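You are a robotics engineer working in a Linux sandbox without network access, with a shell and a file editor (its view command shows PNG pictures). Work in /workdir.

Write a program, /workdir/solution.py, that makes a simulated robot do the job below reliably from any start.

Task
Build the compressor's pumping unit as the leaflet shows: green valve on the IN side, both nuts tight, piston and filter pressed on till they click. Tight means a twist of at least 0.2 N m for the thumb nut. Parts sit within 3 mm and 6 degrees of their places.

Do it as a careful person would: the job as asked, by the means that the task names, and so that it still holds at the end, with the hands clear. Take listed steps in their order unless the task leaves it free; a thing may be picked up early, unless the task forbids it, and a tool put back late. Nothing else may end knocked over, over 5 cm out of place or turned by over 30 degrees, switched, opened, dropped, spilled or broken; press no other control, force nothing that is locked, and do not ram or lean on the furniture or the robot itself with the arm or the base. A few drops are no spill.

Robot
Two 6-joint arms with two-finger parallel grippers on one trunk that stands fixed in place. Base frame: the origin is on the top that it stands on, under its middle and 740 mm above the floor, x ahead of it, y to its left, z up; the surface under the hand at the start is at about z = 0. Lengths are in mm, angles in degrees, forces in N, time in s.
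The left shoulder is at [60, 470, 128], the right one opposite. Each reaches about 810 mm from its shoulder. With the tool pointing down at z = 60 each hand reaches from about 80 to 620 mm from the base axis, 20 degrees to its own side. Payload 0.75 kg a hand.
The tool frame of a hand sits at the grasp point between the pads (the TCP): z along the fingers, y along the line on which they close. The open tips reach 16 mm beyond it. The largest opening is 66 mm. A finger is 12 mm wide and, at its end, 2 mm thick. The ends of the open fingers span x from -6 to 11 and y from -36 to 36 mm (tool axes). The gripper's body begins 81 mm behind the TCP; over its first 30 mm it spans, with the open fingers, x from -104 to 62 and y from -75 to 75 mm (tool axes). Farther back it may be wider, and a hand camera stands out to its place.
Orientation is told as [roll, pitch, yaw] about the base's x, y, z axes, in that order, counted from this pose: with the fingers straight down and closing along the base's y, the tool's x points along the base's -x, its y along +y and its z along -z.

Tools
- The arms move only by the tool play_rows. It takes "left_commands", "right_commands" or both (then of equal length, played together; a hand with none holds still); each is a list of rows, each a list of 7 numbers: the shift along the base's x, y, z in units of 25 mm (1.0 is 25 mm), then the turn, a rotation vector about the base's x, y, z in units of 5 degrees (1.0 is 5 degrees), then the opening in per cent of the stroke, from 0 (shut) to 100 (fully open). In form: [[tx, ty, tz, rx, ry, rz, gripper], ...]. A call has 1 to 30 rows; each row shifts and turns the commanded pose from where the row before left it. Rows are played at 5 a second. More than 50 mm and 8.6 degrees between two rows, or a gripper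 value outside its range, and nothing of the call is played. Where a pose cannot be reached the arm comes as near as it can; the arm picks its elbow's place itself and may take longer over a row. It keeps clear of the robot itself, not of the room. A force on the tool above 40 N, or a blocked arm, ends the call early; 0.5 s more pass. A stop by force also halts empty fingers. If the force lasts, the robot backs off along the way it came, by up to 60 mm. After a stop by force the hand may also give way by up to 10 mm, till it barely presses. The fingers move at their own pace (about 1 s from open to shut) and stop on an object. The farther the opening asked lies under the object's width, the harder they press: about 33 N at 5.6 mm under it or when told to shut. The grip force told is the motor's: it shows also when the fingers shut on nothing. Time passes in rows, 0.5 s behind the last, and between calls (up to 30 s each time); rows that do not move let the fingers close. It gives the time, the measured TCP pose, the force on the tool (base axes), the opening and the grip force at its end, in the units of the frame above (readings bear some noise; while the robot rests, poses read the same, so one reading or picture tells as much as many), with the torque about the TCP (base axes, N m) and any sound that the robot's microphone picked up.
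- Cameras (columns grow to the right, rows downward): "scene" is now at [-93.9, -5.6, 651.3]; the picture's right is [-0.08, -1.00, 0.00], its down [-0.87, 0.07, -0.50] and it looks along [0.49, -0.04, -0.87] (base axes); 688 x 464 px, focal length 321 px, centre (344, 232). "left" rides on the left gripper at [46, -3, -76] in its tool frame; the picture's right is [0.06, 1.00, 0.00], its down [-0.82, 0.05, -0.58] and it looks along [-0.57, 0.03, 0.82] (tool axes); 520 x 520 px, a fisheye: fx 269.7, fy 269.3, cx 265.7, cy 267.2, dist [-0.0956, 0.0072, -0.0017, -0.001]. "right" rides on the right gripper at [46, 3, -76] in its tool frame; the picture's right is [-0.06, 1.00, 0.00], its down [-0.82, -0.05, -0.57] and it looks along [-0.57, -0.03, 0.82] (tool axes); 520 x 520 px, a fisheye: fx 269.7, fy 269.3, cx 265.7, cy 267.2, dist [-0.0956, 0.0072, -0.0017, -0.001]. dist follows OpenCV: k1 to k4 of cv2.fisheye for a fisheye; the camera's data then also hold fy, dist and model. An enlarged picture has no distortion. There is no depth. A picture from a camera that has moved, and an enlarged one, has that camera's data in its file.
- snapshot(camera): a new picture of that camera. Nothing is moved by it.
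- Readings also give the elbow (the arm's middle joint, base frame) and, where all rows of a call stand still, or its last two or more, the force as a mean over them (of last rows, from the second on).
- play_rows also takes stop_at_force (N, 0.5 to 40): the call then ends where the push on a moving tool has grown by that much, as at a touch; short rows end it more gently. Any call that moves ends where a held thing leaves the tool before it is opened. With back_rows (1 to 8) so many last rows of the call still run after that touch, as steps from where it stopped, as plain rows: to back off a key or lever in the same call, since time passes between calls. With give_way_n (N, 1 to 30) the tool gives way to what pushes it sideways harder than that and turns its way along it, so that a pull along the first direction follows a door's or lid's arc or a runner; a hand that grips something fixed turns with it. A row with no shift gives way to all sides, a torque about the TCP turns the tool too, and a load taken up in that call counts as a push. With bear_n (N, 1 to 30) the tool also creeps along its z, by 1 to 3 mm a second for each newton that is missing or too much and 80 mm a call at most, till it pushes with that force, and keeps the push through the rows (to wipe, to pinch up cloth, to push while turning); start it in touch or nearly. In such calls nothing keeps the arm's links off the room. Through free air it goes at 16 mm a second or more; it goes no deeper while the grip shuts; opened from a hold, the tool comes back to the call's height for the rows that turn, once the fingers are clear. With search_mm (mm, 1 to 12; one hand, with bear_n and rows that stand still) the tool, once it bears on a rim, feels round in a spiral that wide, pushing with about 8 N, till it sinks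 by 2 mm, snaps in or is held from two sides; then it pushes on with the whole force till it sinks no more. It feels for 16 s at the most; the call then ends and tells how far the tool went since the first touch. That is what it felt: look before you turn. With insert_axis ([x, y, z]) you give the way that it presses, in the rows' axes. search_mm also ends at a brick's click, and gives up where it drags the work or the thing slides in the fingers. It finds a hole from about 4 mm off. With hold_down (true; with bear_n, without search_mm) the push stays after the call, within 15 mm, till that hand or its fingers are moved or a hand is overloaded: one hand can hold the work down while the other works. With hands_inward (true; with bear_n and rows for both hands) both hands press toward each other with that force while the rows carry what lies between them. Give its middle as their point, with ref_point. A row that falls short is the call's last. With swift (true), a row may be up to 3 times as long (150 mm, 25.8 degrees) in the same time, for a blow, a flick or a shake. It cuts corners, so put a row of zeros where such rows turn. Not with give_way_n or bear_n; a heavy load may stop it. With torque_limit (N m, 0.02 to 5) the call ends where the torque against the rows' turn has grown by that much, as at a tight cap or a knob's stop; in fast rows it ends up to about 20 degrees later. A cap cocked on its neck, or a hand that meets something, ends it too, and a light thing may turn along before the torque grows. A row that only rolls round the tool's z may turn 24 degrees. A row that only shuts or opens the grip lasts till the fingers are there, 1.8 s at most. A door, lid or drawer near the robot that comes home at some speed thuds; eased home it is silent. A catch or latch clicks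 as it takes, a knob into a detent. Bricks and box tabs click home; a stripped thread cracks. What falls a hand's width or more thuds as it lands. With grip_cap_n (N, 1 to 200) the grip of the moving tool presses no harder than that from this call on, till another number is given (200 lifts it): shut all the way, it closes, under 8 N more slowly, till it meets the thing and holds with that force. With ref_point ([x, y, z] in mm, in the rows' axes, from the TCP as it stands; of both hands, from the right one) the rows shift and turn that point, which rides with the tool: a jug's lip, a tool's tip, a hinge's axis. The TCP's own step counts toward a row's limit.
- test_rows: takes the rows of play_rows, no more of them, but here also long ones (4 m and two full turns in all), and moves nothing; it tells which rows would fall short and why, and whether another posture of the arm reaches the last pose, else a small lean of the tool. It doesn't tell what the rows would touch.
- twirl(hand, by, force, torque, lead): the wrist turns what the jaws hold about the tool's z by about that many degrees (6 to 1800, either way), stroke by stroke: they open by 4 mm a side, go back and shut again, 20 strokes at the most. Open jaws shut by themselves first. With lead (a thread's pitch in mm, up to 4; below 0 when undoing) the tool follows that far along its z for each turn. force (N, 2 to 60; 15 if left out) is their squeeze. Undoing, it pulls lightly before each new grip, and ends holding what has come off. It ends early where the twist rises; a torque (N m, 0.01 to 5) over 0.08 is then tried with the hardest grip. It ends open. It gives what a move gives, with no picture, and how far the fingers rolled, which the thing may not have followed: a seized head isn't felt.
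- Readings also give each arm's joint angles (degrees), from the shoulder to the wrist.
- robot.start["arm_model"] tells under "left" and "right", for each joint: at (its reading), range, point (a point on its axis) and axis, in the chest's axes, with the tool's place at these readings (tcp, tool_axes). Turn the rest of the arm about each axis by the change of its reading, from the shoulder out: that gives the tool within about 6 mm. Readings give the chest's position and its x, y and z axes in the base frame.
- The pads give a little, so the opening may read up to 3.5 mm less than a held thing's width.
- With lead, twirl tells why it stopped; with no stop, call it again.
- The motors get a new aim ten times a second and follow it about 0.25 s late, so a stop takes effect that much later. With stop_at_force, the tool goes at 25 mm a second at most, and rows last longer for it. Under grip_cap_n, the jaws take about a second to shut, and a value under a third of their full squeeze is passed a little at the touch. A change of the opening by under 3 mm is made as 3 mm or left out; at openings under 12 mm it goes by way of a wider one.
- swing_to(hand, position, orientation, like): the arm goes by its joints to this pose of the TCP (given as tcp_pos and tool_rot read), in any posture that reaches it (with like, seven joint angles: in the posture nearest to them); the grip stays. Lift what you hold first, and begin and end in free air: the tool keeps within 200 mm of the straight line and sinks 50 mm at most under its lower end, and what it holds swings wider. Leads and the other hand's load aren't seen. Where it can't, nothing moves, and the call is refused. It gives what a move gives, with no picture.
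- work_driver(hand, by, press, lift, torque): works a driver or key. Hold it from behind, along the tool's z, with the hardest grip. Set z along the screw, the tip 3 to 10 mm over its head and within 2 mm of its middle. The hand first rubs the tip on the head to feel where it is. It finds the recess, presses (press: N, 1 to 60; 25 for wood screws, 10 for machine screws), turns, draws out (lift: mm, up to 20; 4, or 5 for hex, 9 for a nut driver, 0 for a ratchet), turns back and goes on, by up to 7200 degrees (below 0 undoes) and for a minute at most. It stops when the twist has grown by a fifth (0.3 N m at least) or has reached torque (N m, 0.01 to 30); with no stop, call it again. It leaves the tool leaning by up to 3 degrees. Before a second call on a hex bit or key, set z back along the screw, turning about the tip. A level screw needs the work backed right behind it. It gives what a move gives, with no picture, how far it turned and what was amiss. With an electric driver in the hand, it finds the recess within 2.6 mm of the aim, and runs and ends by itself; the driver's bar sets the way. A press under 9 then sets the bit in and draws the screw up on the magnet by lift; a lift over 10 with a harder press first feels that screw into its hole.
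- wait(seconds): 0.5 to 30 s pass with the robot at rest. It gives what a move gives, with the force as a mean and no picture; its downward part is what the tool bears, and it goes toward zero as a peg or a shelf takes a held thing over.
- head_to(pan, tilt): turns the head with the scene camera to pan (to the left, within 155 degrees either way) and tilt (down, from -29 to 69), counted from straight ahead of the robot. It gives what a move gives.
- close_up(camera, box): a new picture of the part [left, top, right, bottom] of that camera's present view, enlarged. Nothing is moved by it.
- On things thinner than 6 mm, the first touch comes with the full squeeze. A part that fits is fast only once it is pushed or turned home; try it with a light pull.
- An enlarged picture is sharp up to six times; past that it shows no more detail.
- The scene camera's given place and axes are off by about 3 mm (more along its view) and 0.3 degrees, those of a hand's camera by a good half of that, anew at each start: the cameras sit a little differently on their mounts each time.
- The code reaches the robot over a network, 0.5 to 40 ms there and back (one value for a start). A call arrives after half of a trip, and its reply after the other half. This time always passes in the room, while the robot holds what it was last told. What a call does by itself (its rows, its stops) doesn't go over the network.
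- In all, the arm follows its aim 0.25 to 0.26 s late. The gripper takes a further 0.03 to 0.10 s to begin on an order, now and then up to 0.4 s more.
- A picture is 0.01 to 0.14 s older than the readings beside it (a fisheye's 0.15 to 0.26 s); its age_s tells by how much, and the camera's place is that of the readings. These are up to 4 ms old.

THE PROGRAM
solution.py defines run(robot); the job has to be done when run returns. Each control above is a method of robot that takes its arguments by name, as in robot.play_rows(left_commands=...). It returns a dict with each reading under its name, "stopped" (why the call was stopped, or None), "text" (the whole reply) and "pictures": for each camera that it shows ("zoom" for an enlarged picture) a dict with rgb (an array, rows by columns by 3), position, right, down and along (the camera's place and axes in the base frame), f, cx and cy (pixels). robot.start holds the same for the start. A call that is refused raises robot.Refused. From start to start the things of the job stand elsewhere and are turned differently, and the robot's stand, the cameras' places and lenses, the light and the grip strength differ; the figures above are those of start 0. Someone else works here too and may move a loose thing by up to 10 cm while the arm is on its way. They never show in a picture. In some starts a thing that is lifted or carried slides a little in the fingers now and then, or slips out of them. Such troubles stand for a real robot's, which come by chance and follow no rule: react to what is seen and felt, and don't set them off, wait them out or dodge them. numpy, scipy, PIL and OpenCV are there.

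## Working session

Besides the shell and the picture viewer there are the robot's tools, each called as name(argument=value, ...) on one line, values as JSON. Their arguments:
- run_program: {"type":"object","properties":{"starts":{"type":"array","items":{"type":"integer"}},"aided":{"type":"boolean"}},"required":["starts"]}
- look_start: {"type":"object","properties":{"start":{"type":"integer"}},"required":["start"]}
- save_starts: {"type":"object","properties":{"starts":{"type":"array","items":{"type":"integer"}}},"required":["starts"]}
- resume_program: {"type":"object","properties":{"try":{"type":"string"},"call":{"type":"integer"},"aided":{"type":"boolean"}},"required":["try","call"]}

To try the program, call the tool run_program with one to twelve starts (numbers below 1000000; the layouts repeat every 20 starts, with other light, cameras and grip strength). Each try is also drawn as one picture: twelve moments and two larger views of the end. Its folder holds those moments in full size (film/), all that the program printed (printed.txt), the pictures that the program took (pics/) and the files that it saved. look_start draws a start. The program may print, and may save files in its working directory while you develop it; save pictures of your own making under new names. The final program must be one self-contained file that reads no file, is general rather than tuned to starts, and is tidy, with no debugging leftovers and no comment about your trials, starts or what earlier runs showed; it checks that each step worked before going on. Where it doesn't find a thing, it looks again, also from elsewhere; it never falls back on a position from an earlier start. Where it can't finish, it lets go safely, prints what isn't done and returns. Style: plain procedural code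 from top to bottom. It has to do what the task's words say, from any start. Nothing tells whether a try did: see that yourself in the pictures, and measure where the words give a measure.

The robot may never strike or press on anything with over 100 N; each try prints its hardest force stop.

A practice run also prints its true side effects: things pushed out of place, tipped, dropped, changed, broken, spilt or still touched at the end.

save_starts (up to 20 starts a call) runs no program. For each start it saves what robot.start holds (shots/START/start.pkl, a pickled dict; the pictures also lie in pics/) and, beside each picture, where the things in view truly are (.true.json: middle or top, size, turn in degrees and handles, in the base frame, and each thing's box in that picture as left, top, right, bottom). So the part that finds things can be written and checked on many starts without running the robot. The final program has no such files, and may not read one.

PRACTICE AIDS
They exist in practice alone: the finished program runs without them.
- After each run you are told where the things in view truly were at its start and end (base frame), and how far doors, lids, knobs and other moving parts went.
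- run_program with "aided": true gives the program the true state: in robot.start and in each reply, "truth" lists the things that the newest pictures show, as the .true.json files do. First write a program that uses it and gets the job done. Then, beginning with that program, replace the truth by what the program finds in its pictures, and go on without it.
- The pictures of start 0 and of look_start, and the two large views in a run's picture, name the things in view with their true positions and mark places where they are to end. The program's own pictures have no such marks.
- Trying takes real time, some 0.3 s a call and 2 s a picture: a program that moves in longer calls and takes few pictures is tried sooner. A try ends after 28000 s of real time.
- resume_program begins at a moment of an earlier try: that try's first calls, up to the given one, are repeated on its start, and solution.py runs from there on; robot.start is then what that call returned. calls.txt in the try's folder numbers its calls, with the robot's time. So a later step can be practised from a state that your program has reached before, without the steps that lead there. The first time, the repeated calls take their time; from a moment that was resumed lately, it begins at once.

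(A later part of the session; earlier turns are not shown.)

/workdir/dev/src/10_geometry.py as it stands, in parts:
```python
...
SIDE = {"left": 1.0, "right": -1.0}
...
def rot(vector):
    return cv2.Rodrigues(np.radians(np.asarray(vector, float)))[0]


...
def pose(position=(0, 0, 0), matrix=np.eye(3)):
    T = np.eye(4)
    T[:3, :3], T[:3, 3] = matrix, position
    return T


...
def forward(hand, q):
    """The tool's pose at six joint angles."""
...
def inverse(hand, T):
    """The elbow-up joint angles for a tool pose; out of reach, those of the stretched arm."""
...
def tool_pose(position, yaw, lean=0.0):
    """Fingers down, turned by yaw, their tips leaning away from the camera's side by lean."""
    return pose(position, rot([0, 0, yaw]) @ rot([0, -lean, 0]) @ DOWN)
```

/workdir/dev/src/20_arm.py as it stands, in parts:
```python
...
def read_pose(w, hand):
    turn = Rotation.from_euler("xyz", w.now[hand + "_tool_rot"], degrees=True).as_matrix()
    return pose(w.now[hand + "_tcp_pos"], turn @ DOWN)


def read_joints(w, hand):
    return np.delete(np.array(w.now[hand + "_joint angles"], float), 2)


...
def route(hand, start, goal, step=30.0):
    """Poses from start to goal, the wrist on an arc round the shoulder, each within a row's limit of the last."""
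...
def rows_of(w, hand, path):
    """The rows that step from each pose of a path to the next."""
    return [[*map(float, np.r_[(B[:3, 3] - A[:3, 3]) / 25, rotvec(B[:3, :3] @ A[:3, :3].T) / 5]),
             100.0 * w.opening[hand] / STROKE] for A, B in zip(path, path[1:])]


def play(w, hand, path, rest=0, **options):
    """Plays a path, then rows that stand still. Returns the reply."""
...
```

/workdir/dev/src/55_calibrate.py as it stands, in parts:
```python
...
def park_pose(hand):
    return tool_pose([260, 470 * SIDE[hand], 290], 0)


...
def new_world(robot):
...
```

```bash
cd /workdir/dev; cat src/50_*.py src/55_*.py src/60_*.py
```

```text
# ---------------------------------------------------------------- fitting shapes to a picture's edges


def visible_edges(view, things, blockers=()):
    """Points and directions of the edges of (shape, pose) pairs that the view shows."""
    eye, edges, solids = view.pose[:3, 3], [], []
    for part, T in things:
        lines, local_eye = [part.rims], apply(inv(T), eye)
        for radius, low, high, x in part.walls:
            dx, dy = local_eye[:2] - [x, 0]
            spread = np.arccos(min(1.0, radius / np.hypot(dx, dy)))
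            for a in np.arctan2(dy, dx) + np.array([-spread, spread]) if spread > 0.8 else []:
                ends = np.array([[x + radius * np.cos(a), radius * np.sin(a), z] for z in (low, high)])
                lines.append(trace(ends, int(np.clip((high - low) / 3, 3, 25))))
        lines = np.vstack(lines)
        edges.append(np.hstack([apply(T, lines[:, :3]), lines[:, 3:] @ T[:3, :3].T]))
        solids += placed_solids(part.solids, T)
    edges = np.vstack(edges)
    fingers = [hull(apply(view.tool, lump)) for lump in finger_lumps(view.opening)] if view.hand else []
    points = edges[:, :3]
    clear = ~hidden(points, eye, solids, -0.4) & ~hidden(points, eye, [*blockers, *fingers], 1.0)
    return edges[clear & in_picture(view, project(view, points), 6)]


def edge_profiles(view, edges, frame, reach):
    """Edge strength across each edge, by half pixels, and how a screw in the frame moves the edge."""
    if not hasattr(view, "smooth"):
        image = view.rgb.astype(np.float32)
        view.smooth, view.level = blur(image, 0.9), blur(image.mean(2), 3) + 15
    points = edges[:, :3]
    pixels = project(view, points)
    along = unit(project(view, points + 0.1 * edges[:, 3:]) - pixels)
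    across = along[:, ::-1] * [1, -1]
    slope = np.column_stack([
        ((project(view, apply(frame @ screw(0.05 * k) @ inv(frame), points)) - pixels) * across).sum(1) / 0.05
        for k in np.eye(6)])
    offsets = np.arange(-2 * reach - 1, 2 * reach + 2) / 2
    grid = (pixels[:, None] + offsets[:, None] * across[:, None]).astype(np.float32)
    colour = np.mean([cv2.remap(view.smooth, grid + np.float32(d * along[:, None]), None, cv2.INTER_LINEAR,
                                borderMode=cv2.BORDER_REPLICATE) for d in (-1.5, 0, 1.5)], axis=0)
    level = cv2.remap(view.level, grid, None, cv2.INTER_LINEAR, borderMode=cv2.BORDER_REPLICATE)
    return norm(colour[:, 2:] - colour[:, :-2], axis=2) / level[:, 1:-1], slope


def edge_peaks(strength):
    """The strength, from 0 to 1, of the local peaks in each profile, and where they lie in pixels."""
    before, at, after = strength[:, :-2], strength[:, 1:-1], strength[:, 2:]
    peak = np.where((at > before) & (at >= after), np.clip((at - 0.025) / 0.1, 0, 1) ** 0.5, 0)
    middle = at.shape[1] // 2
    return peak, (np.arange(at.shape[1]) - middle + np.clip(peak_offset(before, at, after), -1, 1)) / 2


def fit_edges(view, edges, frame, spread):
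    """Moves the edges by a screw in the frame, of about this spread, till they lie on the picture's.

    Returns the motion and the share of the edges that the picture confirms."""
    if len(edges) < 20:
        return np.eye(4), 0.0
    spread, x = np.asarray(spread, float) + 1e-6, np.zeros(6)
    scale = np.median(norm(project(view, edges[:, :3] + view.pose[:3, 0]) - project(view, edges[:, :3]), axis=1))
    rows, random = np.arange(len(edges)), np.random.default_rng(0)

    def measure(reach):
        T = frame @ screw(x) @ inv(frame)
        moved = np.hstack([apply(T, edges[:, :3]), edges[:, 3:] @ T[:3, :3].T])
        strength, slope = edge_profiles(view, moved, frame, reach)
        return *edge_peaks(strength), slope

    widest = np.percentile(norm(measure(2)[2] * spread, axis=1), 90)
    for share, softness in ((1.3, 0.3), (0.5, 0.22), (0.2, 0.15)):
        peak, _, slope = measure(int(np.clip(3 * share * widest, 6, 90)))
        sigma = 2 * max(softness * scale, 0.12 * share * widest, 0.8)
        field = np.minimum(gaussian_filter1d(peak, sigma, mode="constant") * sigma * 2.5, 1.0)
        trials = np.vstack([np.zeros(6), random.normal(size=(2500, 6)) * spread * share])
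        index = np.rint(2 * trials @ slope.T).astype(int) + field.shape[1] // 2
        score = field[rows, np.clip(index, 0, field.shape[1] - 1)].mean(1)
        x = x + trials[np.argmax(score - 0.004 * (((x + trials) / spread) ** 2).sum(1))]
    for gate in np.maximum(np.array([0.5, 0.35, 0.25, 0.2, 0.2]) * scale, [2.0, 1.5, 1.2, 1.0, 1.0]):
        peak, where, slope = measure(int(3 * gate) + 2)
        pull = peak * np.exp(-0.5 * (where / gate) ** 2)
        best = pull.argmax(1)
        weight, miss = pull[rows, best], where[rows, best]
        normal = slope.T * weight / (2 * gate) ** 2
        x = x + np.linalg.solve(normal @ slope + np.diag(spread ** -2), normal @ miss - x / spread ** 2)
    return frame @ screw(x) @ inv(frame), float(np.mean(weight > 0.25))


# ---------------------------------------------------------------- calibration

TOUR = [((280, 330, 200), 0, 0), ((290, 150, 230), -90, 20), ((170, 210, 200), -150, 0),
        ((230, 70, 230), -60, -10), ((250, 260, 130), 20, 0)]


def park_pose(hand):
    return tool_pose([260, 470 * SIDE[hand], 290], 0)


def measure_mount(w, hand):
    """Finds the camera's place on the hand from the outline of the open fingers."""
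    edges = []
    for side in (-1, 1):
        tip, root = (finger_corners(section, w.now[hand + "_opening"], side) for section in FINGER[:2])
        upper = tip + 0.55 * (root - tip)
        edges += [trace([upper[3], tip[3]], 25), trace([tip[2], tip[0]], 14), trace([tip[0], upper[0]], 25)]
    edges = np.vstack(edges)
    view = close_up(w, hand, apply(true_pose(w, hand), edges[edges[:, 2] > 2, :3]), 8)
    view.pose = inv(view.tool) @ view.pose
    motion, share = fit_edges(view, edges[in_picture(view, project(view, edges[:, :3]), 6)], np.eye(4),
                              [2, 2, 3, 0, 0, 0])
    if share > 0.85:
        w.mount[hand] = w.error[hand][12:15] - motion[:3, 3] @ view.pose[:3, :3]


def calibrate(w):
    """Maps the bench, then has each hand look at it from several postures. Returns the map's tiles."""
    for hand in SIDE:
        move(w, hand, park_pose(hand))
    call(w, "head_to", pan=0, tilt=62)
    tiles = bench_tiles(w)
    w.grain = grain(flatten(tiles))
    for hand, s in SIDE.items():
        for (x, y, z), yaw, lean in TOUR:
            move(w, hand, tool_pose([x, s * y, z], s * yaw, lean), rest=2)
            sight(w, hand)
            if hand not in w.mount and len(w.sightings[hand]) >= 3:
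                measure_mount(w, hand)
        move(w, hand, shifted(true_pose(w, hand), 100 * UP), park_pose(hand))
    fit_head_camera(w, tiles)
    return tiles


def new_world(robot):
    w = SimpleNamespace(robot=robot, now=robot.start, opening={hand: STROKE for hand in SIDE},
                        error={"left": np.zeros(18), "right": np.zeros(18), "scene": np.zeros(6)},
                        sightings={hand: [] for hand in SIDE}, mount={}, camera_on_tool={}, wide={})
    for camera, picture in robot.start["pictures"].items():
        w.wide[camera] = view_of(w, camera, picture)
    return w


# ---------------------------------------------------------------- planning
# The room is a map of heights. A part is a namespace of kind, pose and place ("bench", "hand", "pump").

PAD = np.array([1.5, 0.0, 11.0])
MARGINS = {1.5: np.inf, 5.0: 2.0, 11.0: 0.6}
HOVER = 45.0


def easel_lumps(T):
    """The leaning leaflet as steps; its frame stands in the middle of its front edge."""
    return [apply(T, box((z / 2 - 4, 200), (-212, 212), (0, z + 10))) for z in range(0, 270, 10)]


def room(w, without=None):
    """The heights of all that stands on the bench, grown by each of the margins."""
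    lumps = [prism(46, 0, 30), prism(24, 0, 600, -4), *w.furniture]
    for hand in SIDE:
        lumps += [lump + shoulder(hand) * [1, 1, 0] for lump in (prism(106, 0, 22), prism(68, 0, 150))]
    for part in w.parts:
        if part is not without and part.place != "hand":
            lumps += [apply(part.pose, lump) for lump in SHAPES[part.kind].lumps]
    heights = np.full(MAP_SIZE, -100, np.float32)
    for lump in sorted(lumps, key=lambda lump: lump[:, 2].max()):
        outline = cv2.convexHull(np.rint(lump[:, 1::-1] - MAP_CORNER[::-1]).astype(np.int32))
        cv2.fillConvexPoly(heights, outline, float(lump[:, 2].max()))
    return {margin: np.maximum(cv2.dilate(heights, disc(margin)) + margin, 0) for margin in MARGINS}


def disc(radius):
    return cv2.getStructuringElement(cv2.MORPH_ELLIPSE, (2 * int(radius) + 1,) * 2)


def skin(lump, step=7.0):
    """Points all over a lump with a box's eight corners."""
    corners = lump.reshape(2, 2, 2, 3)
    counts = [int(norm(np.diff(corners, axis=k), axis=-1).max() / step) + 2 for k in range(3)]
    weights = [np.linspace([1, 0], [0, 1], n) for n in counts]
    outside = np.ones(counts, bool)
    outside[1:-1, 1:-1, 1:-1] = False
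    return np.einsum("ai,bj,ck,ijkn->abcn", *weights, corners)[outside]


@cache
def hand_points(opening):
    return np.vstack([skin(lump, 5.0) for lump in finger_lumps(opening)] + [skin(lump, 9.0) for lump in PALM])


def clash(heights, points):
    """How far the deepest of the points lies under the heights."""
    cells = np.clip(np.rint(points[:, :2] - MAP_CORNER).astype(int), 0, np.subtract(MAP_SIZE, 1))
    return (heights[cells[:, 0], cells[:, 1]] - points[:, 2]).max()


def strain(w, hand, T):
    """A cost that grows as the joints near their ends, and is infinite past them."""
    q = joints_for(w, hand, T)
    slack = np.array([(75.6 - q[0]) / 3, (q[2] - 24) / 25, (170 - q[2]) / 10, (110 - abs(q[3])) / 40,
                      (124 - q[4]) / 6, (q[4] - 15) / 15, (171 - abs(q[5])) / 30])
    return np.inf if slack.min() < 0 else np.sum(np.maximum(1 - slack, 0) ** 2) + (q[5] / 300) ** 2


def awkwardness(w, hand, T, rise, opening, heights):
    """The cost of bringing the open hand straight down to a pose."""
    cost = strain(w, hand, T)
    cost = cost if cost == np.inf else max(cost, strain(w, hand, shifted(T, rise * UP)))
    if cost < np.inf:
        points = apply(T, hand_points(opening))
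        cost += next((fine for margin, fine in MARGINS.items() if clash(heights[margin], points) > 0), 0.0)
    return cost


def alike(kind, T):
    """The poses in which a part looks as in this one, with its y axis level."""
    step = 15 if SHAPES[kind].round and abs(T[2, 2]) > 0.9 else 180
    return [T @ screw([0, 0, 0, 0, 0, angle]) for angle in range(0, 360, step)]


def resting(kind, x, y, heading, tip=0):
    """A part's pose on the bench with its middle over x, y: standing, or tipped about its y axis."""
    form, R = SHAPES[kind], rot([0, 0, heading]) @ rot([0, tip, 0])
    lowest = (np.vstack(form.lumps) @ R[2]).min()
    return pose([x, y, -lowest] - R[:, 2] * [form.height / 2, form.height / 2, 0], R)


def lean_of(T):
    return np.degrees(np.arctan2(-T[2, 0], -T[2, 2]))


def grasps(kind, T):
    """Ways to take a part: the tool's pose, the part's pose in the tool, the opening and a cost."""
    form, stands = SHAPES[kind], T[2, 2] > 0.9
    if form.round:
        styles = [(0, 0, form.width, 0.0)] + [(0, 90, form.height, 1.0)] * int(abs(T[2, 2]) < 0.5)
    else:
        styles = [(along, twist, form.width, (along / 18) ** 2 + abs(twist) / 1.5)
                  for along in (0, -15, 15, -30, 30) for twist in (0, -8, 8, -16, 16)]
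    for frame in alike(kind, T):
        for along, twist, width, cost in styles:
            point = apply(frame, [along, 0, form.grip if stands else form.height / 2])
            yaw, opening = np.degrees(np.arctan2(-frame[0, 1], frame[1, 1])) + twist, min(STROKE, width + 18)
            for lean in range(-45, 60, 5):
                tool = tool_pose(point, yaw, lean) @ pose(-PAD)
                lowest = apply(tool, finger_corners(FINGER[0], 0, 1))[:, 2].min()
                tool = shifted(tool, max(0.0, 1.8 - lowest) * UP)
                yield tool, inv(tool) @ frame, opening, cost + (lean / 35) ** 2


def fingers_clear(kind, held, opening):
    """Whether the open hand keeps off the part itself."""
    points = apply(inv(held), hand_points(opening))
    return all((points @ planes[:, :3].T + planes[:, 3]).max(1).min() > 1.2 for planes in SHAPES[kind].solids)


def best_release(w, hand, held, opening, goals, rise, heights):
    """The cost of the cheapest goal for a part that is held so, and that goal."""
    tools = [goal @ inv(held) for goal in goals]
    costs = [awkwardness(w, hand, T, rise, opening - 10, heights) + (lean_of(T) / 25) ** 2 for T in tools]
    return min(costs), goals[int(np.argmin(costs))]


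def robot_allows(w, hand, T):
    """Asks the robot whether the arm keeps clear of its own body on the way down to a pose."""
    start, goal = read_pose(w, hand), forward(hand, joints_for(w, hand, T))
    high = [within_reach(hand, pose([*P[:2, 3], 200], P[:3, :3])) for P in (start, goal)]
    rows = rows_of(w, hand, [start, high[0], *route(hand, *high)[2::4], high[1], shifted(goal, HOVER * UP), goal])
    return hand + " hand would fall short" not in call(w, "test_rows", **{hand + "_commands": rows})


def within_reach(hand, T):
    """The pose, drawn in toward the shoulder as far as the arm needs."""
    wrist = wrist_of(hand, T)
    excess = np.hypot(*wrist[:2]) - np.sqrt(597.0 ** 2 - wrist[2] ** 2)
    return shifted(T, -max(excess, 0.0) * unit(wrist * [1, 1, 0]))


def free_spots(w, part, hand, heights):
    """A few clear places on the bench for a part, from which this hand takes it with ease."""
    clearance = cv2.distanceTransform((heights[1.5] == 0).astype(np.uint8), cv2.DIST_L2, 3)
    spots = []
    for x, y in np.mgrid[170:421:25, -350:351:25].reshape(2, -1).T:
        free = clearance[x - MAP_CORNER[0], y - MAP_CORNER[1]] - SHAPES[part.kind].length / 2
        cost = strain(w, hand, tool_pose([x, y, 90], -60 * SIDE[hand]))
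        if free > 22 and cost < np.inf:
            spots.append((cost + (40 / free) ** 2 + norm([x, y] - part.pose[:2, 3]) / 300, x, y))
    chosen = []
    for cost, x, y in sorted(spots):
        if all(np.hypot(x - a, y - b) > 70 for _, a, b in chosen):
            chosen.append((cost, x, y))
    return chosen[:8]


def plan_move(w, part, seat):
    """The best next move for a part: onto its seat, or to a better place on the bench. None if there is none."""
    kind, heights = part.kind, room(w, part)
    seats, rise = alike(kind, seat), STUD_TOP + 20 - seat[2, 3]
    easy = [(best_release(w, hand, held, opening, seats, rise, heights)[0] + cost, hand) for hand in SIDE
            for tool, held, opening, cost in grasps(kind, resting(kind, 0, 0, 0)) if cost < 1 and tool[1, 1] > 0.999]
    least, mounter = min(easy)
    spots, onwards = free_spots(w, part, mounter, heights), {}

    def onward(hand, held, opening):
        cost, goal = best_release(w, hand, held, opening, seats, rise, heights)
        options = [(cost, goal, True)]
        for tip in (0,) if part.pose[2, 2] > 0.9 else (0, 90, -90):
            for spot_cost, x, y in spots:
                spot_cost += least + 2.5 + abs(tip) / 4
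                if spot_cost < min(option[0] for option in options):
                    goals = [resting(kind, x, y, heading, tip) for heading in range(0, 360, 15)]
                    cost, goal = best_release(w, hand, held, opening, goals, HOVER, heights)
                    options.append((spot_cost + cost / 2, goal, False))
        return min(options, key=lambda option: option[0])

    picks = [SimpleNamespace(hand=hand, tool=tool, held=held, opening=opening,
                             cost=cost + awkwardness(w, hand, tool, HOVER, opening, heights))
             for tool, held, opening, cost in grasps(kind, part.pose) for hand in SIDE]
    picks = sorted((pick for pick in picks if pick.cost < np.inf), key=lambda pick: pick.cost)
    for _ in range(40):
        best, best_total = None, np.inf
        for pick in picks:
            if pick.cost + least - 1 < best_total:
                key = (pick.hand, *np.round(pick.held[:3], 2).ravel())
                if key not in onwards:
                    clear = fingers_clear(kind, pick.held, pick.opening)
                    onwards[key] = onward(pick.hand, pick.held, pick.opening) if clear else (np.inf, None, False)
                cost, pick.goal, pick.final = onwards[key]
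                if pick.cost + cost < best_total:
                    best, best_total = pick, pick.cost + cost
        if best is None or robot_allows(w, best.hand, best.tool):
            return best
        picks = [pick for pick in picks if pick is not best]
    return None
```

```bash
cd /workdir/dev; cat src/70_*.py harness.py truthw.py exp8.py tplan.py build.sh lib.py util.py; ls ../runs
```

```text
# ---------------------------------------------------------------- handling


class Setback(Exception):
    """A step did not go as planned."""


def must(reply):
    if reply["stopped"]:
        raise Setback(reply["stopped"])
    return reply


def corners_of(kind, T):
    return apply(T, np.vstack(SHAPES[kind].lumps))


def travel(w, hand, goal, load=None):
    """Lifts the hand, carries it over all that stands in the way, and lowers it onto the goal."""
    heights, start = room(w)[11.0], true_pose(w, hand)
    points = hand_points(round(w.now[hand + "_opening"]))
    if load:
        form = SHAPES[load.kind]
        bounds = box(*np.outer([form.length, form.width], [-0.5, 0.5]), (0, form.height))
        points = np.vstack([points, apply(load.held, skin(bounds))])
    for z in np.arange(max(start[2, 3], goal[2, 3]), 420, 15):
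        first, last = (within_reach(hand, pose([*T[:2, 3], z], T[:3, :3])) for T in (start, goal))
        if all(clash(heights, apply(T, points)) < -12 for T in [first, *route(hand, first, last, 15)]):
            break
    for _ in range(3):
        if true_pose(w, hand)[2, 3] < z - 8:
            must(move(w, hand, shifted(first, 5 * UP), step=25))
    must(move(w, hand, last, step=40))
    must(move(w, hand, goal, step=20, rest=2))


def miss_of(w, hand, goal):
    return true_pose(w, hand)[:3, 3] - goal[:3, 3]


def lower(w, hand, goal, within=1.0, **options):
    """Comes straight down to a pose in ever shorter stages, each of which mends the last one's miss."""
    tries, trail = 3, []
    while tries:
        height = max(0.0, 0.45 * miss_of(w, hand, goal)[2] - 1.5)
        reply = move(w, hand, shifted(goal, height * UP), step=6, rest=1, **options)
        miss = miss_of(w, hand, goal)
        trail.append(miss)
        tries -= height == 0
        if reply["stopped"] or len(trail) > 12 or (miss[2] < 0.8 and norm(miss[:2]) < within):
            break
    log('  lower', *trail, rotvec(true_pose(w, hand)[:3, :3] @ goal[:3, :3].T))
    return reply


def others_solids(w, *skipped):
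    return [planes for part in w.parts if all(part is not other for other in skipped)
            for planes in placed_solids(SHAPES[part.kind].solids, part.pose)]


def locate(w, hand, part):
    """Measures a part on the bench with the hand's camera. Returns the motion of its pose."""
    view = close_up(w, hand, corners_of(part.kind, part.pose), 16)
    form, frame = SHAPES[part.kind], pose(apply(part.pose, [0, 0, SHAPES[part.kind].height / 2]))
    total, turns = np.eye(4), not (form.round and abs(part.pose[2, 2]) > 0.9)
    for spread in ([4, 4, 0.5, 0, 0, 4 * turns], [1, 1, 0.5, 0, 0, turns]):
        edges = visible_edges(view, [(form, total @ part.pose)], others_solids(w, part))
        motion, share = fit_edges(view, edges, total @ frame, spread)
        total = motion @ total
    keep(view, edges, motion); log('  locate', part.kind, (total @ part.pose - part.pose)[:3, 3], round(share, 2))
    if share < 0.55:
        raise Setback("the %s is not where it was" % part.kind)
    return total


def check_hold(w, hand, part):
    """Measures how the part sits in the fingers."""
    part.pose = true_pose(w, hand) @ part.held
    view = close_up(w, hand, corners_of(part.kind, part.pose), 16)
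    before = part.held
    for spread in ([2, 0.6, 2, 1, 3, 2 * (not SHAPES[part.kind].round)], [0.7, 0.3, 0.7, 0.5, 1, not SHAPES[part.kind].round]):
        edges = visible_edges(view, [(SHAPES[part.kind], view.tool @ part.held)])
        motion, share = fit_edges(view, edges, view.tool @ pose(PAD), spread)
        part.held = inv(view.tool) @ motion @ view.tool @ part.held
    keep(view, edges, motion); log('  hold', (part.held - before)[:3, 3], rotvec(part.held[:3, :3] @ before[:3, :3].T), round(share, 2), w.now[hand + '_opening'])
    if share < 0.5:
        raise Setback("the %s is not held as it should be" % part.kind)


def pick_up(w, part, plan):
    hand = plan.hand
    w.opening[hand] = plan.opening
    travel(w, hand, shifted(plan.tool, HOVER * UP))
    sight(w, hand)
    motion = locate(w, hand, part)
    part.pose, grasp = motion @ part.pose, motion @ plan.tool
    must(lower(w, hand, grasp, 1.5, stop_at_force=14))
    set_opening(w, hand, 0)
    part.held, part.place = inv(true_pose(w, hand)) @ grasp @ plan.held, "hand"
    log('  gripped', w.now[hand + '_opening'], w.now[hand + '_grip_force'], true_pose(w, hand)[:3, 3] - grasp[:3, 3])
    must(move(w, hand, shifted(grasp, HOVER * UP), step=10, rest=2))
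    check_hold(w, hand, part)


def pump_things(w):
    return [(SHAPES[part.kind], part.pose) for part in w.parts if part.place == "pump"]


def locate_pump(w, hand, load=None):
    """Measures the pump as it stands with the hand's camera."""
    view = close_up(w, hand, apply(w.crankcase.pose, box((-50, 50), (-30, 30), (DECK, STUD_TOP))))
    blockers = placed_solids(SHAPES[load.kind].solids, view.tool @ load.held) if load else []
    edges = visible_edges(view, [(SHAPES["crankcase"], w.crankcase.pose)], others_solids(w, w.crankcase, load) + blockers)
    motion, share = fit_edges(view, edges, w.crankcase.pose @ pose([0, 0, 110]), w.pump_spread)
    keep(view, edges, motion); log('  pump', (motion @ w.crankcase.pose @ pose([0, 0, 110]) - w.crankcase.pose @ pose([0, 0, 110]))[:3, 3], rotvec(motion[:3, :3]), round(share, 2), len(edges))
    if share > 0.6:
        for part in w.parts:
            if part.place == "pump":
                part.pose = motion @ part.pose
        w.pump_spread = [1, 1, 0.5, 0, 0, 0.3]


def put_on(w, hand, part, plan, step):
    seat = inv(w.crankcase.pose) @ plan.goal
    travel(w, hand, shifted(plan.goal @ inv(part.held), (STUD_TOP + 20 - step.z) * UP), part)
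    sight(w, hand)
    check_hold(w, hand, part)
    locate_pump(w, hand, part)
    goal = w.crankcase.pose @ seat @ inv(part.held)
    entry = step.entry - step.z
    must(lower(w, hand, shifted(goal, (entry + 3) * UP)))
    def foot(): log('  foot at', apply(inv(w.crankcase.pose), (true_pose(w, hand) @ part.held)[:3, 3]), w.now[hand + '_ft_force'])
    for _ in range(10):
        height = miss_of(w, hand, goal)[2]
        r = move(w, hand, shifted(goal, (height - 25 if height > 30 else -8) * UP), step=4, rest=1, stop_at_force=10)
        foot()
        if r['stopped'] or miss_of(w, hand, goal)[2] < 1 or height - miss_of(w, hand, goal)[2] < 0.5: break
    if step.kind in ('piston', 'filter'):
        for f in (10, 20, 30):
            r = play(w, hand, [np.eye(4)], rest=8, bear_n=f)
            foot()
    set_opening(w, hand, plan.opening - 10)
    part.pose, part.place = w.crankcase.pose @ seat, "pump"
    must(move(w, hand, shifted(goal, (STUD_TOP + 25 - step.z) * UP), step=15, rest=2))


def set_down(w, hand, part, plan):
    goal = plan.goal @ inv(part.held)
    travel(w, hand, shifted(goal, HOVER * UP), part)
    check_hold(w, hand, part)
    goal = plan.goal @ inv(part.held)
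    lower(w, hand, goal, 3, stop_at_force=8)
    set_opening(w, hand, plan.opening)
    part.pose, part.place = plan.goal, "bench"
    must(move(w, hand, shifted(goal, HOVER * UP), step=10))


import pickle,os,time
np.set_printoptions(precision=1,suppress=True,linewidth=200)
_K=[0]; _W=[None]
def log(*a):
    print(*a)
def keep(view,edges,motion=np.eye(4)):
    im=np.ascontiguousarray((255*(view.rgb/255.)**.65).astype(np.uint8))
    if len(edges):
        for p in project(view,apply(motion,edges[:,:3])): cv2.circle(im,(int(p[0]*16),int(p[1]*16)),14,(255,0,255),-1,cv2.LINE_AA,4)
    cv2.putText(im,str(_K[0]),(5,25),0,.9,(255,255,255),2)
    cv2.imwrite('fit%03d.jpg'%_K[0],im[...,::-1]); print('[%d]'%_K[0],end=''); _K[0]+=1
_call=call; _N=[0]
def call(w,name,**a):
    _N[0]+=1; _W[0]=w
    r=_call(w,name,**a)
    extra={k:v for k,v in r.items() if v and k not in _STD and 'joints allow' not in k} if name!='test_rows' else {}
    if extra: print('     >>',_N[0],name,str(extra)[:400])
    return r
_STD={'text','clock','chest position','chest axes','head pan, tilt','pictures','arm_model','truth'}|{h+k for h in SIDE for k in ('_tcp_pos','_tool_rot','_ft_force','_ft_torque','_opening','_grip_force','_joint angles','_elbow','_mean force','_mean torque')}
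def checkpoint(w,tag):
    r=w.robot; w.robot=None; now=w.now; w.now={k:v for k,v in now.items() if k!='pictures'}
    for ss in w.sightings.values():
        for s in ss: s.view.rgb=None; s.view.__dict__.pop('smooth',None); s.view.__dict__.pop('level',None)
    for v in w.wide.values():
        if v.rgb is None: v.rgb=np.zeros((520,520,3),np.uint8)
    pickle.dump((w,_N[0]),open('cp_%s.pkl'%tag,'wb')); w.robot=r; w.now=now
    print('== checkpoint',tag,'call',_N[0],'t',now['clock'])
def restore(robot,path):
    w,n=pickle.load(open(path,'rb')); w.robot=robot; _N[0]=n
    if 'left_tcp_pos' in robot.start: w.now=robot.start
    return w
KIND={'cylinder liner':'liner','finned cylinder':'finned cylinder','valve plate':'valve plate','inlet valve':'green valve','outlet valve':'red valve','cylinder head':'head','black spacer':'spacer','piston':'piston','thumb nut':'nut','intake filter':'filter'}
CRANK={10:(230,-120),12:(180,-20),18:(230,-120)}
EASEL={10:(540,-100,-88),12:(500,-70,-92),16:(490,-20,-90),18:(540,-130,-88)}
def parts_from_truth(w,truth,layout=None):
    w.parts=[]; c=CRANK.get(layout); e=EASEL.get(layout)
    for t in truth:
        if t['name']=='pump crankcase': c=t['centre'][:2]
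        if t['name']=='leaflet': e=(*t['centre'][:2],t['yaw'])
        if t['name'] in KIND:
            k=KIND[t['name']]; lying=45<t['tilt']<135
            w.parts.append(SimpleNamespace(kind=k,pose=resting(k,*t['centre'][:2],t['yaw']+(FILTER_TURN if lying else 0),90 if lying else 0),place='bench'))
    w.crankcase=SimpleNamespace(kind='crankcase',pose=pose([c[0]-10,c[1],0],rot([0,0,-90])),place='pump'); w.parts.append(w.crankcase)
    w.furniture=easel_lumps(pose([*e[:2],0],rot([0,0,e[2]+90]))@pose([-97,0,0]))
FILTER_TURN=180
STEPS=[SimpleNamespace(kind=k,x=x,z=z,entry=e) for k,x,z,e in [('piston',0,70,ROD_TOP),('liner',0,62,100),('finned cylinder',0,66,STUD_TOP),('valve plate',0,112,STUD_TOP),('green valve',-11.5,116,122),('red valve',11.5,116,122),('head',0,122,STUD_TOP),('spacer',-34,146,STUD_TOP),('spacer',34,146,STUD_TOP),('nut',-34,154,STUD_TOP),('nut',34,154,STUD_TOP),('filter',0,146,158)]]
def run(robot):
    w=restore(robot,'/workdir/runs/017_start0/cp_cal.pkl')
    for i,step in enumerate(STEPS[:9]):
        part=[p for p in w.parts if p.kind==step.kind and p.place=='bench'][0]
        while part.place!='pump':
            plan=plan_move(w,part,w.crankcase.pose@pose([step.x,0,step.z]))
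            print(step.kind,plan.hand,lean_of(plan.tool),plan.final)
            if w.busy not in (None,plan.hand): travel(w,w.busy,park_pose(w.busy))
            w.busy=plan.hand
            pick_up(w,part,plan)
            put_on(w,plan.hand,part,plan,step) if plan.final else set_down(w,plan.hand,part,plan)
        checkpoint(w,str(i))
    travel(w,w.busy,park_pose(w.busy))
from lib import *
import time
exec(open('truthw.py').read())
L=pickle.load(open('layouts.pkl','rb'))
def robot_allows(w,h,T): return True
import lib; lib.robot_allows=robot_allows
STEPS=[('piston',0,72),('liner',0,62),('finned cylinder',0,66),('valve plate',0,112),('green valve',-11.5,116),('red valve',11.5,116),('head',0,122),('spacer',-34,146),('spacer',34,146),('nut',-34,154),('nut',34,154),('filter',0,146)]
for s in map(int,sys.argv[1:]):
    w=SimpleNamespace(error={h:np.zeros(18) for h in SIDE}); parts_from_truth(w,L[s],s); out=[]; t0=time.time()
    for k,x,z in STEPS:
        part=[p for p in w.parts if p.kind==k and p.place=='bench'][0]; seat=w.crankcase.pose@pose([x,0,z]); o=k[:3]+':'
        for i in range(4):
            p=plan_move(w,part,seat)
            if p is None: o+='NONE'; break
            o+='%s%d/%d%s'%(p.hand[0].upper(),round(lean_of(p.tool)),round(lean_of(p.goal@inv(p.held))),'!' if p.cost>4 else '')
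            part.pose=p.goal
            if p.final: break
            o+='>'
        part.pose=seat; part.place='pump'; out.append(o)
    print(s,' '.join(out),'%.0fs'%(time.time()-t0),flush=True)
#!/bin/bash
cd /workdir; cat dev/src/[1-8]*.py dev/harness.py dev/truthw.py dev/$1 > solution.py; python3 -m py_compile solution.py
import glob as _g
for _f in sorted(_g.glob('/workdir/dev/src/[1-8]*.py')): exec(compile(open(_f).read(),_f,'exec'))
import pickle,glob,sys,json,os
from util import montage,loadpic
np.set_printoptions(precision=2,suppress=True,linewidth=170)
def draw(view,edges,T=np.eye(4),col=(255,0,255),im=None,gamma=0.65):
    if im is None: im=np.ascontiguousarray((255*(view.rgb/255.)**gamma).astype(np.uint8))
    for p in project(view,apply(T,edges[:,:3])): cv2.circle(im,(int(p[0]*16),int(p[1]*16)),14,col,-1,cv2.LINE_AA,4)
    return im
import numpy as np, json, pickle, cv2, glob, os
from PIL import Image
from scipy.spatial.transform import Rotation as Rot
from scipy.optimize import least_squares
def loadpic(path):
    p=json.load(open(path.replace('.png','.json')))
    p={k:(np.array(v) if isinstance(v,list) else v) for k,v in p.items()}
    p['rgb']=np.array(Image.open(path).convert('RGB'))
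    return p
def camT(p):
    R=np.stack([p['right'],p['down'],p['along']],1).astype(float)
    u,_,v=np.linalg.svd(R); T=np.eye(4); T[:3,:3]=u@v; T[:3,3]=p['position']; return T
def proj(p,T,X):
    Y=(np.asarray(X,float)-T[:3,3])@T[:3,:3]
    if p.get('model')=='fisheye':
        r=np.hypot(Y[...,0],Y[...,1])+1e-9; th=np.arctan2(r,Y[...,2]); k=p['dist']; t2=th*th
        d=th*(1+t2*(k[0]+t2*(k[1]+t2*(k[2]+t2*k[3]))))/r
        return np.stack([p['f']*Y[...,0]*d+p['cx'],p['fy']*Y[...,1]*d+p['cy']],-1)
    return np.stack([p['f']*Y[...,0]/Y[...,2]+p['cx'],p['f']*Y[...,1]/Y[...,2]+p['cy']],-1)
R0=np.diag([-1.,1,-1])
def toolT(r,h):
    T=np.eye(4); T[:3,:3]=Rot.from_euler('xyz',r[h+'_tool_rot'],degrees=True).as_matrix()@R0; T[:3,3]=r[h+'_tcp_pos']; return T
def montage(ims,cols,path,scale=1.0):
    ims=[np.array(Image.open(i).convert('RGB')) if isinstance(i,str) else i for i in ims]
    if scale!=1: ims=[cv2.resize(i,None,fx=scale,fy=scale,interpolation=cv2.INTER_AREA) for i in ims]
    h=max(i.shape[0] for i in ims); w=max(i.shape[1] for i in ims); rows=(len(ims)+cols-1)//cols
    W=np.zeros((rows*h,cols*w,3),np.uint8)
    for k,i in enumerate(ims):
        if i.ndim==2: i=np.dstack([i]*3)
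        W[(k//cols)*h:(k//cols)*h+i.shape[0],(k%cols)*w:(k%cols)*w+i.shape[1]]=i
    Image.fromarray(W).save(path)
def corners(t):
    s=np.array(t['size'])/2
    c=np.array([[a,b,d] for a in(-1,1) for b in(-1,1) for d in(-1,1)])*s
    return c@Rot.from_euler('z',t['yaw'],degrees=True).as_matrix().T+t['centre']
def pose_from_boxes(p,things):
    T0=camT(p); H,W=p['rgb'].shape[:2]
    th=[t for t in things if t['tilt']==0 and 'box' in t and t['name'] not in('leaflet',) and min(t['box'])>1 and t['box'][2]<W-2 and t['box'][3]<H-2 and max(t['size'])<100]
    def mk(x):
        T=T0.copy(); T[:3,:3]=Rot.from_rotvec(np.radians(x[3:])).as_matrix()@T0[:3,:3]; T[:3,3]+=x[:3]; return T
    def f(x):
        T=mk(x); o=[]
        for t in th:
            u=proj(p,T,corners(t)); b=np.r_[u.min(0),u.max(0)]-t['box']
            o+=[(b[0]+b[2])/2,(b[1]+b[3])/2]
        return np.r_[o,x[:3]*0.01,x[3:]*0.01]
    s=least_squares(f,np.zeros(6),loss='soft_l1')
    return s.x,np.sqrt(np.mean(s.fun[:-6]**2)) if th else 0,len(th)
002_start0
003_start0
004_start0
004_start3
005_start0
005_start3
006_start0
006_start3
006_start8
007_start0
008_start0
009_start0
010_start2
011_start2
012_start2
013_start2
014_start2
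015_start10
016_start1
017_start0
018_start0
```

View /workdir/start0/pics/000_scene.png

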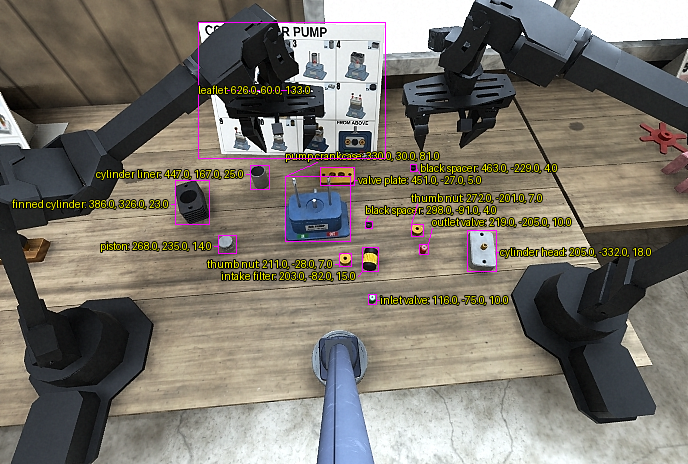

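```bash
cd /workdir; cat runs/018_start0/printed.txt | cut -c1-220 | tail -90; ls runs/017_start0 runs/017_start0/pics | head -80; python3 -c "
import json
for t in json.load(open('shots/0/pics/000_scene.true.json')): print(t)
" 2>&1 | head -30; ls shots/0 shots/0/pics
```

```text
     >> 127 play_rows {'left_mean force': [3.1, 0.09, 2.54], 'right_mean force': [0.56, 0.68, 2.39]}
[12]  locate valve plate [ 0.7 -1.6  1.1] 0.98
  lower [-1.5 -0.2 16.7] [3.1 2.2 9.3] [ 0.3 -1.6 -2.1] [ 0.3 -1.6 -2.1] [-1.7 -1.2 -1.7] [-3.3  0.9 -0.8] [-0.4  0.2  0.1]
     >> 136 play_rows {'left_mean force': [2.39, -0.07, 1.74], 'right_mean force': [-3.45, -3.53, -0.28]}
  gripped 51.8 33.1 [-1.1  1.5  0.2]
     >> 137 play_rows {'left_mean force': [2.04, -0.28, 1.72], 'right_mean force': [-0.61, -0.19, -7.39]}
[13]  hold [ 0.2  1.5 -0.5] [ 0.6  0.4 -0. ] 0.89 51.8
     >> 139 play_rows {'right hand out of reach, approached as far as the arm can': 'row 8 (row 8: the arm is stretched; short by 16.0 mm and 0.0 degrees)'}
     >> 141 play_rows {'left_mean force': [1.35, -0.44, 1.05], 'right_mean force': [10.51, 16.95, 1.73]}
[14]  hold [-0.1  0.   0.2] [ 0.  -0.2 -0. ] 0.92 51.8
[15]  pump [-0.1 -0.   0.1] [-0. -0. -0.] 1.0 30
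  lower [ 0.2 -1.5  5.3] [-0.5 -1.1  4.1] [-1.6 -0.4  4. ] [-1.6 -0.3  4.1] [-1.1 -0.1  4.5] [-0.1  1.1  3.6] [ 0.6 -0.1  0.1] [-0.1 -0.1  0. ]
     >> 152 play_rows {'stopped': "stopped in row 4 (right hand): the force on the tool changed by as much as was asked; the commanded pose now lies on the row's line, as far along as the tool got", 'stopped in row 4 (ri
  foot at [  0.9   0.3 159.1] [-6.7, -11.3, -6.3]
     >> 153 play_rows {'left_mean force': [0.9, 0.12, 0.54], 'right_mean force': [-6.11, -9.19, -4.83]}
     >> 154 play_rows {'left_mean force': [0.93, -0.09, 0.46], 'right_mean force': [-7.45, -12.0, -5.21]}
== checkpoint 3 call 154 t 203.1
green valve right -14.999999999999998 True
     >> 157 play_rows {'left_mean force': [-1.73, -0.22, -1.66], 'right_mean force': [0.46, 1.18, 2.89]}
[16]  locate green valve [-0.4 -2.   0.1] 1.0
  lower [-0.7 -1.1 22.9] [-0.2  0.1  9.1] [1.  0.4 2.1] [ 1.1 -0.7 -0.4] [ 0.1 -0.2 -0.1]
     >> 164 play_rows {'left_mean force': [-1.42, -0.25, -1.03], 'right_mean force': [1.05, 2.1, 3.44]}
  gripped 14.6 33.5 [ 0.9 -0.9 -0.9]
     >> 165 play_rows {'left_mean force': [-1.2, -0.47, -0.93], 'right_mean force': [-0.09, 0.27, -4.61]}
[17]  hold [-0.1 -0.4 -0.6] [-0.2 -0.  -0. ] 1.0 14.6
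     >> 169 play_rows {'left_mean force': [-0.92, -0.26, -0.31], 'right_mean force': [9.48, 15.89, 4.56]}
[18]  hold [-0.   0.2  0.1] [-0.  0. -0.] 0.98 14.6
[19]  pump [0.6 0.2 0.1] [0.  0.  0.2] 0.94 120
  lower [-1.3 -0.8 18.4] [-0.3 -0.6  8.1] [-0.1 -0.7  4.5] [ 0.2 -0.2  4.7] [ 0.9 -1.2  1.6] [-0.4 -1.3  1.6] [-1.8 -0.5  1.9] [-0.2  0.3 -1.1] [-0.1  0.1 -0.2]
     >> 181 play_rows {'stopped': "stopped in row 4 (right hand): the force on the tool changed by as much as was asked; the commanded pose now lies on the row's line, as far along as the tool got", 'stopped in row 4 (ri
  foot at [-13.1   0.8 121.6] [-6.0, -9.5, -4.2]
     >> 182 play_rows {'left_mean force': [-0.57, 0.15, -0.26], 'right_mean force': [-6.6, -10.18, -3.41]}
     >> 183 play_rows {'left_mean force': [-0.42, 0.18, -0.18], 'right_mean force': [-7.74, -12.74, -5.54]}
== checkpoint 4 call 183 t 238.2
red valve right 10.0 True
     >> 186 play_rows {'left_mean force': [-0.36, 0.12, -0.27], 'right_mean force': [0.94, 0.74, 3.5]}
[20]  locate red valve [ 0.2 -1.3  0. ] 0.95
  lower [-0.6  0.5 19.7] [0.2 0.9 8.9] [0.4 0.7 3.4] [-0.2 -0.3 -0.4] [-0. -0. -0.]
     >> 193 play_rows {'left_mean force': [-0.11, 0.19, -0.15], 'right_mean force': [0.43, 1.16, 4.18]}
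  gripped 14.6 32.7 [-0.1 -0.8 -1.2]
     >> 194 play_rows {'left_mean force': [-0.3, 0.19, 0.09], 'right_mean force': [0.1, -0.1, -5.16]}
[21]  hold [0.6 0.2 0.1] [-0.  -0.1  0. ] 0.98 14.6
     >> 198 play_rows {'left_mean force': [-0.32, -0.13, -0.12], 'right_mean force': [9.19, 15.58, 4.66]}
[22]  hold [ 0.1  0.1 -0. ] [ 0.   0.1 -0. ] 0.98 14.6
[23]  pump [-0.6  0.2 -0.2] [-0. -0. -0.] 0.94 135
  lower [-1.3  0.3 21.2] [-0.6 -1.3  8.7] [-0.4 -0.5  4. ] [0.2 0.  3.4] [ 0.1 -0.1  3.3] [-0.2 -0.5  1.7] [-0.6 -1.7  1.7] [ 0.9 -1.4  1.1] [0.2 1.4 1.1] [ 0.5 -0.3  0. ]
     >> 211 play_rows {'stopped': "stopped in row 6 (right hand): the force on the tool changed by as much as was asked; the commanded pose now lies on the row's line, as far along as the tool got", 'stopped in row 6 (ri
  foot at [ 11.9   0.  116.1] [-5.4, -8.3, -4.2]
     >> 212 play_rows {'left_mean force': [0.02, 0.01, -0.21], 'right_mean force': [-0.92, -1.53, -0.22]}
     >> 213 play_rows {'left_mean force': [-0.17, -0.02, 0.13], 'right_mean force': [-7.35, -12.51, -5.49]}
== checkpoint 5 call 213 t 275.3
head right 14.999999999999998 True
     >> 216 play_rows {'left_mean force': [0.1, 0.24, -0.3], 'right_mean force': [-0.22, 0.69, 2.99]}
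[24]  locate head [ 0.2 -2.1  0.1] 0.99
  lower [ 1.2 -0.7 19.9] [ 0.5 -0.2  7.9] [ 0.1 -0.5  2.2] [-0.2  0.1 -0. ] [ 0.1 -0.  -0.2]
     >> 223 play_rows {'left_mean force': [-0.03, -0.09, 0.09], 'right_mean force': [0.09, -0.23, 4.38]}
  gripped 51.8 33.6 [-0.3 -0.1 -0.6]
     >> 224 play_rows {'left_mean force': [-0.01, -0.13, -0.04], 'right_mean force': [0.17, 0.41, -7.59]}
[25]  hold [-0.3  0.3  0.1] [-0.1 -0.2 -0.1] 0.93 51.8
     >> 228 play_rows {'left_mean force': [0.07, 0.41, 0.38], 'right_mean force': [10.48, 16.76, 1.9]}
[26]  hold [ 0.1  0.  -0. ] [ 0.   0.1 -0.2] 0.87 51.8
[27]  pump [-0.1 -0.   0. ] [-0. -0.  0.] 1.0 25
  lower [ 0.7 -0.8  0.5] [ 0.5 -0.8  0.7] [ 0.2 -0.3  0.2]
  foot at [  0.7  -0.2 139.7] [9.2, 14.4, 0.3]
  foot at [  0.2  -0.2 122. ] [7.6, 12.0, 3.9]
     >> 236 play_rows {'left_mean force': [0.01, 0.03, -0.26], 'right_mean force': [6.36, 9.82, 1.81]}
     >> 237 play_rows {'left_mean force': [0.25, 0.0, 0.13], 'right_mean force': [-7.09, -11.76, -5.61]}
== checkpoint 6 call 237 t 307.4
spacer right 20.0 True
     >> 240 play_rows {'left_mean force': [0.31, 0.1, 0.24], 'right_mean force': [0.5, 1.16, 2.9]}
[28]  locate spacer [-0.4 -2.   0.4] 0.9
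  lower [ 0.3  0.3 23.7] [ 1.3 -1.   8.3] [ 0.8 -1.1  3.2] [-0.7  0.  -1.1] [-0.1 -0.   0.1]
     >> 247 play_rows {'left_mean force': [0.1, 0.15, -0.04], 'right_mean force': [0.84, 1.15, 3.07]}
  gripped 0.0 26.3 [-0.7  0.4 -1.2]
     >> 248 play_rows {'left_mean force': [0.3, 0.09, -0.02], 'right_mean force': [-0.06, -0.37, -5.19]}
[29]  hold [0. 0. 0.] [-0.  0. -0.] 0.0 0.0
Traceback (most recent call last):
  File "solution.py", line 1078, in run
    pick_up(w,part,plan)
    ~~~~~~~^^^^^^^^^^^^^
  File "solution.py", line 967, in pick_up
    check_hold(w, hand, part)
    ~~~~~~~~~~^^^^^^^^^^^^^^^
  File "solution.py", line 952, in check_hold
    raise Setback("the %s is not held as it should be" % part.kind)
<run_path>.Setback: the spacer is not held as it should be
runs/017_start0:
calls.txt
cp_0.pkl
cp_1.pkl
cp_2.pkl
cp_3.pkl
cp_cal.pkl
film
film.png
fit000.jpg
fit001.jpg
fit002.jpg
fit003.jpg
fit004.jpg
fit005.jpg
fit006.jpg
fit007.jpg
fit008.jpg
fit009.jpg
fit010.jpg
fit011.jpg
fit012.jpg
fit013.jpg
fit014.jpg
fit015.jpg
pics
printed.txt
solution.py

runs/017_start0/pics:
000_left.json
000_left.png
000_right.json
000_right.png
000_scene.json
000_scene.png
005_scene.json
005_scene.png
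006_zoom.json
006_zoom.png
007_zoom.json
007_zoom.png
008_zoom.json
008_zoom.png
009_zoom.json
009_zoom.png
010_zoom.json
010_zoom.png
011_zoom.json
011_zoom.png
013_left.json
013_left.png
016_left.json
016_left.png
018_left.json
018_left.png
019_zoom.json
019_zoom.png
022_left.json
022_left.png
024_left.json
024_left.png
028_right.json
028_right.png
031_right.json
031_right.png
033_right.json
033_right.png
034_zoom.json
034_zoom.png
037_right.json
037_right.png
039_right.json
039_right.png
046_left.json
046_left.png
047_zoom.json
047_zoom.png
055_zoom.json
055_zoom.png
time_s
things
shots/0:
pics
start.pkl

shots/0/pics:
000_left.json
000_left.png
000_left.true.json
000_right.json
000_right.png
000_right.true.json
000_scene.json
000_scene.png
000_scene.true.json
```

```bash
cd /workdir; sed -n 128,136p runs/018_start0/calls.txt | cut -c1-600; ls runs/018_start0 | head -20; python3 -c "
import pickle
s=pickle.load(open('shots/0/start.pkl','rb')); print(s.keys()); print(s['text'][:1500])
import json; d=json.load(open('shots/0/pics/000_scene.true.json')); print(d['things'][0])"
```

```text
128 176.5 s snapshot
129 176.8 s close_up
130 178.7 s play_rows
131 179.8 s play_rows
132 180.9 s play_rows
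133 181.9 s play_rows
134 182.8 s play_rows
135 183.9 s play_rows
136 185.3 s play_rows
calls.txt
cp_0.pkl
cp_1.pkl
cp_2.pkl
cp_3.pkl
cp_4.pkl
cp_5.pkl
cp_6.pkl
film
film.png
fit000.jpg
fit001.jpg
fit002.jpg
fit003.jpg
fit004.jpg
fit005.jpg
fit006.jpg
fit007.jpg
fit008.jpg
fit009.jpg
dict_keys(['stopped', 'text', 'clock', 'left_tcp_pos', 'left_tool_rot', 'left_ft_force', 'left_ft_torque', 'left_opening', 'left_grip_force', 'left_joint angles', 'left_elbow', 'right_tcp_pos', 'right_tool_rot', 'right_ft_force', 'right_ft_torque', 'right_opening', 'right_grip_force', 'right_joint angles', 'right_elbow', 'chest position', 'chest axes', 'head pan, tilt', 'pictures', 'arm_model'])
clock: 0.0
left_tcp_pos: [344.5, 76.1, 233.7]
left_tool_rot: [0.8, 0.6, -0.3]
left_ft_force: [0.8, -0.4, -0.2]
left_ft_torque: [0.02, 0.04, 0.02]
left_opening: 66.1
left_grip_force: 0.1
left_joint angles: [54.2, 29.2, 0.0, 46.8, 0.0, 105.0, 53.9]
left_elbow: [175.8, 309.0, 361.0]
right_tcp_pos: [290.0, -201.1, 269.0]
right_tool_rot: [-0.6, 0.6, 0.3]
right_ft_force: [0.8, 0.4, -0.4]
right_ft_torque: [0.0, 0.01, 0.01]
right_opening: 66.1
right_grip_force: 0.2
right_joint angles: [49.4, 0.0, 0.0, 82.2, 0.1, 98.7, 49.1]
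right_elbow: [99.0, -425.0, 428.0]
chest position: [0.1, 0.1, 128.0]
chest axes: [[1.0, 0.0, 0.0], [0.0, 1.0, 0.0], [0.0, 0.0, 1.0]]
head pan, tilt: [-4.8, 60.3]
{'name': 'cylinder liner', 'centre': [447.0, 167.0, 25.0], 'size': [38.0, 38.0, 50.0], 'yaw': 58.0, 'tilt': 0, 'foot_top_z': [0.0, 50.0], 'box': [250, 165, 269, 189]}
```

```bash
cd /workdir/dev; cat > exp9.py <<'EOF'
def run(robot):
    w=new_world(robot); rng=np.random.default_rng(1); data=[]
    cmd={h:read_pose(w,h) for h in SIDE}
    def go(h,path,rest=0):
        rows=rows_of(w,h,path+path[-1:]*rest)
        for r in rows: cmd[h]=pose(cmd[h][:3,3]+25*np.array(r[:3]),rot(5*np.array(r[3:6]))@cmd[h][:3,:3])
        r=play(w,h,path,rest)
        data.append(dict(h=h,k=K,cmd=cmd[h].copy(),T=read_pose(w,h),q=read_joints(w,h),F=r[h+'_ft_force'],M=r[h+'_ft_torque'],rest=rest,n=len(path)-1,t=r['clock']))
    K=-1
    for h in SIDE: go(h,[cmd[h]]+route(h,cmd[h],park_pose(h)))
    for K,(h,T) in enumerate([('right',tool_pose([320,30,215],0,0)),('right',tool_pose([220,-230,90],30,0)),('right',tool_pose([400,-150,100],90,20)),('left',tool_pose([268,235,90],-50,0))]):
        if K==3: go('right',[cmd['right']]+route('right',cmd['right'],park_pose('right')))
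        go(h,[cmd[h]]+route(h,cmd[h],T),2)
        q0=inverse(h,cmd[h]); q=q0.copy(); dirn=np.ones(6)
        for i in range(70):
            dirn*=np.where(rng.random(6)<0.15,-1,1)
            dirn=np.where(abs(q-q0)>2.0,-np.sign(q-q0),dirn)
            q=q+dirn*rng.exponential(1,6).clip(0,2.5)*np.array([.2,.5,.4,.4,.4,.4])*(0.4 if i%14<5 else 1)
            go(h,[cmd[h],forward(h,q)],int(rng.integers(0,3)))
    pickle.dump(data,open('joint.pkl','wb'))
EOF
sed -i 's/if extra: print(.*$/if extra: print("  >>",_N[0],name,"; ".join(str(v)[:90] if k in ("stopped","heard") else k[:40]+":"+str(v)[:110] for k,v in extra.items() if not k.startswith("stopped in")))/; s/.\_mean force.,.\_mean torque./"_mean force","_mean torque"/' harness.py
python3 - <<'EOF'
s=open('/workdir/dev/harness.py').read()
s=s.replace("k not in _STD and 'joints allow' not in k","k not in _STD and 'joints allow' not in k and 'mean force' not in k")
open('/workdir/dev/harness.py','w').write(s)
EOF
./build.sh exp9.py
```

```text
(no output)
```

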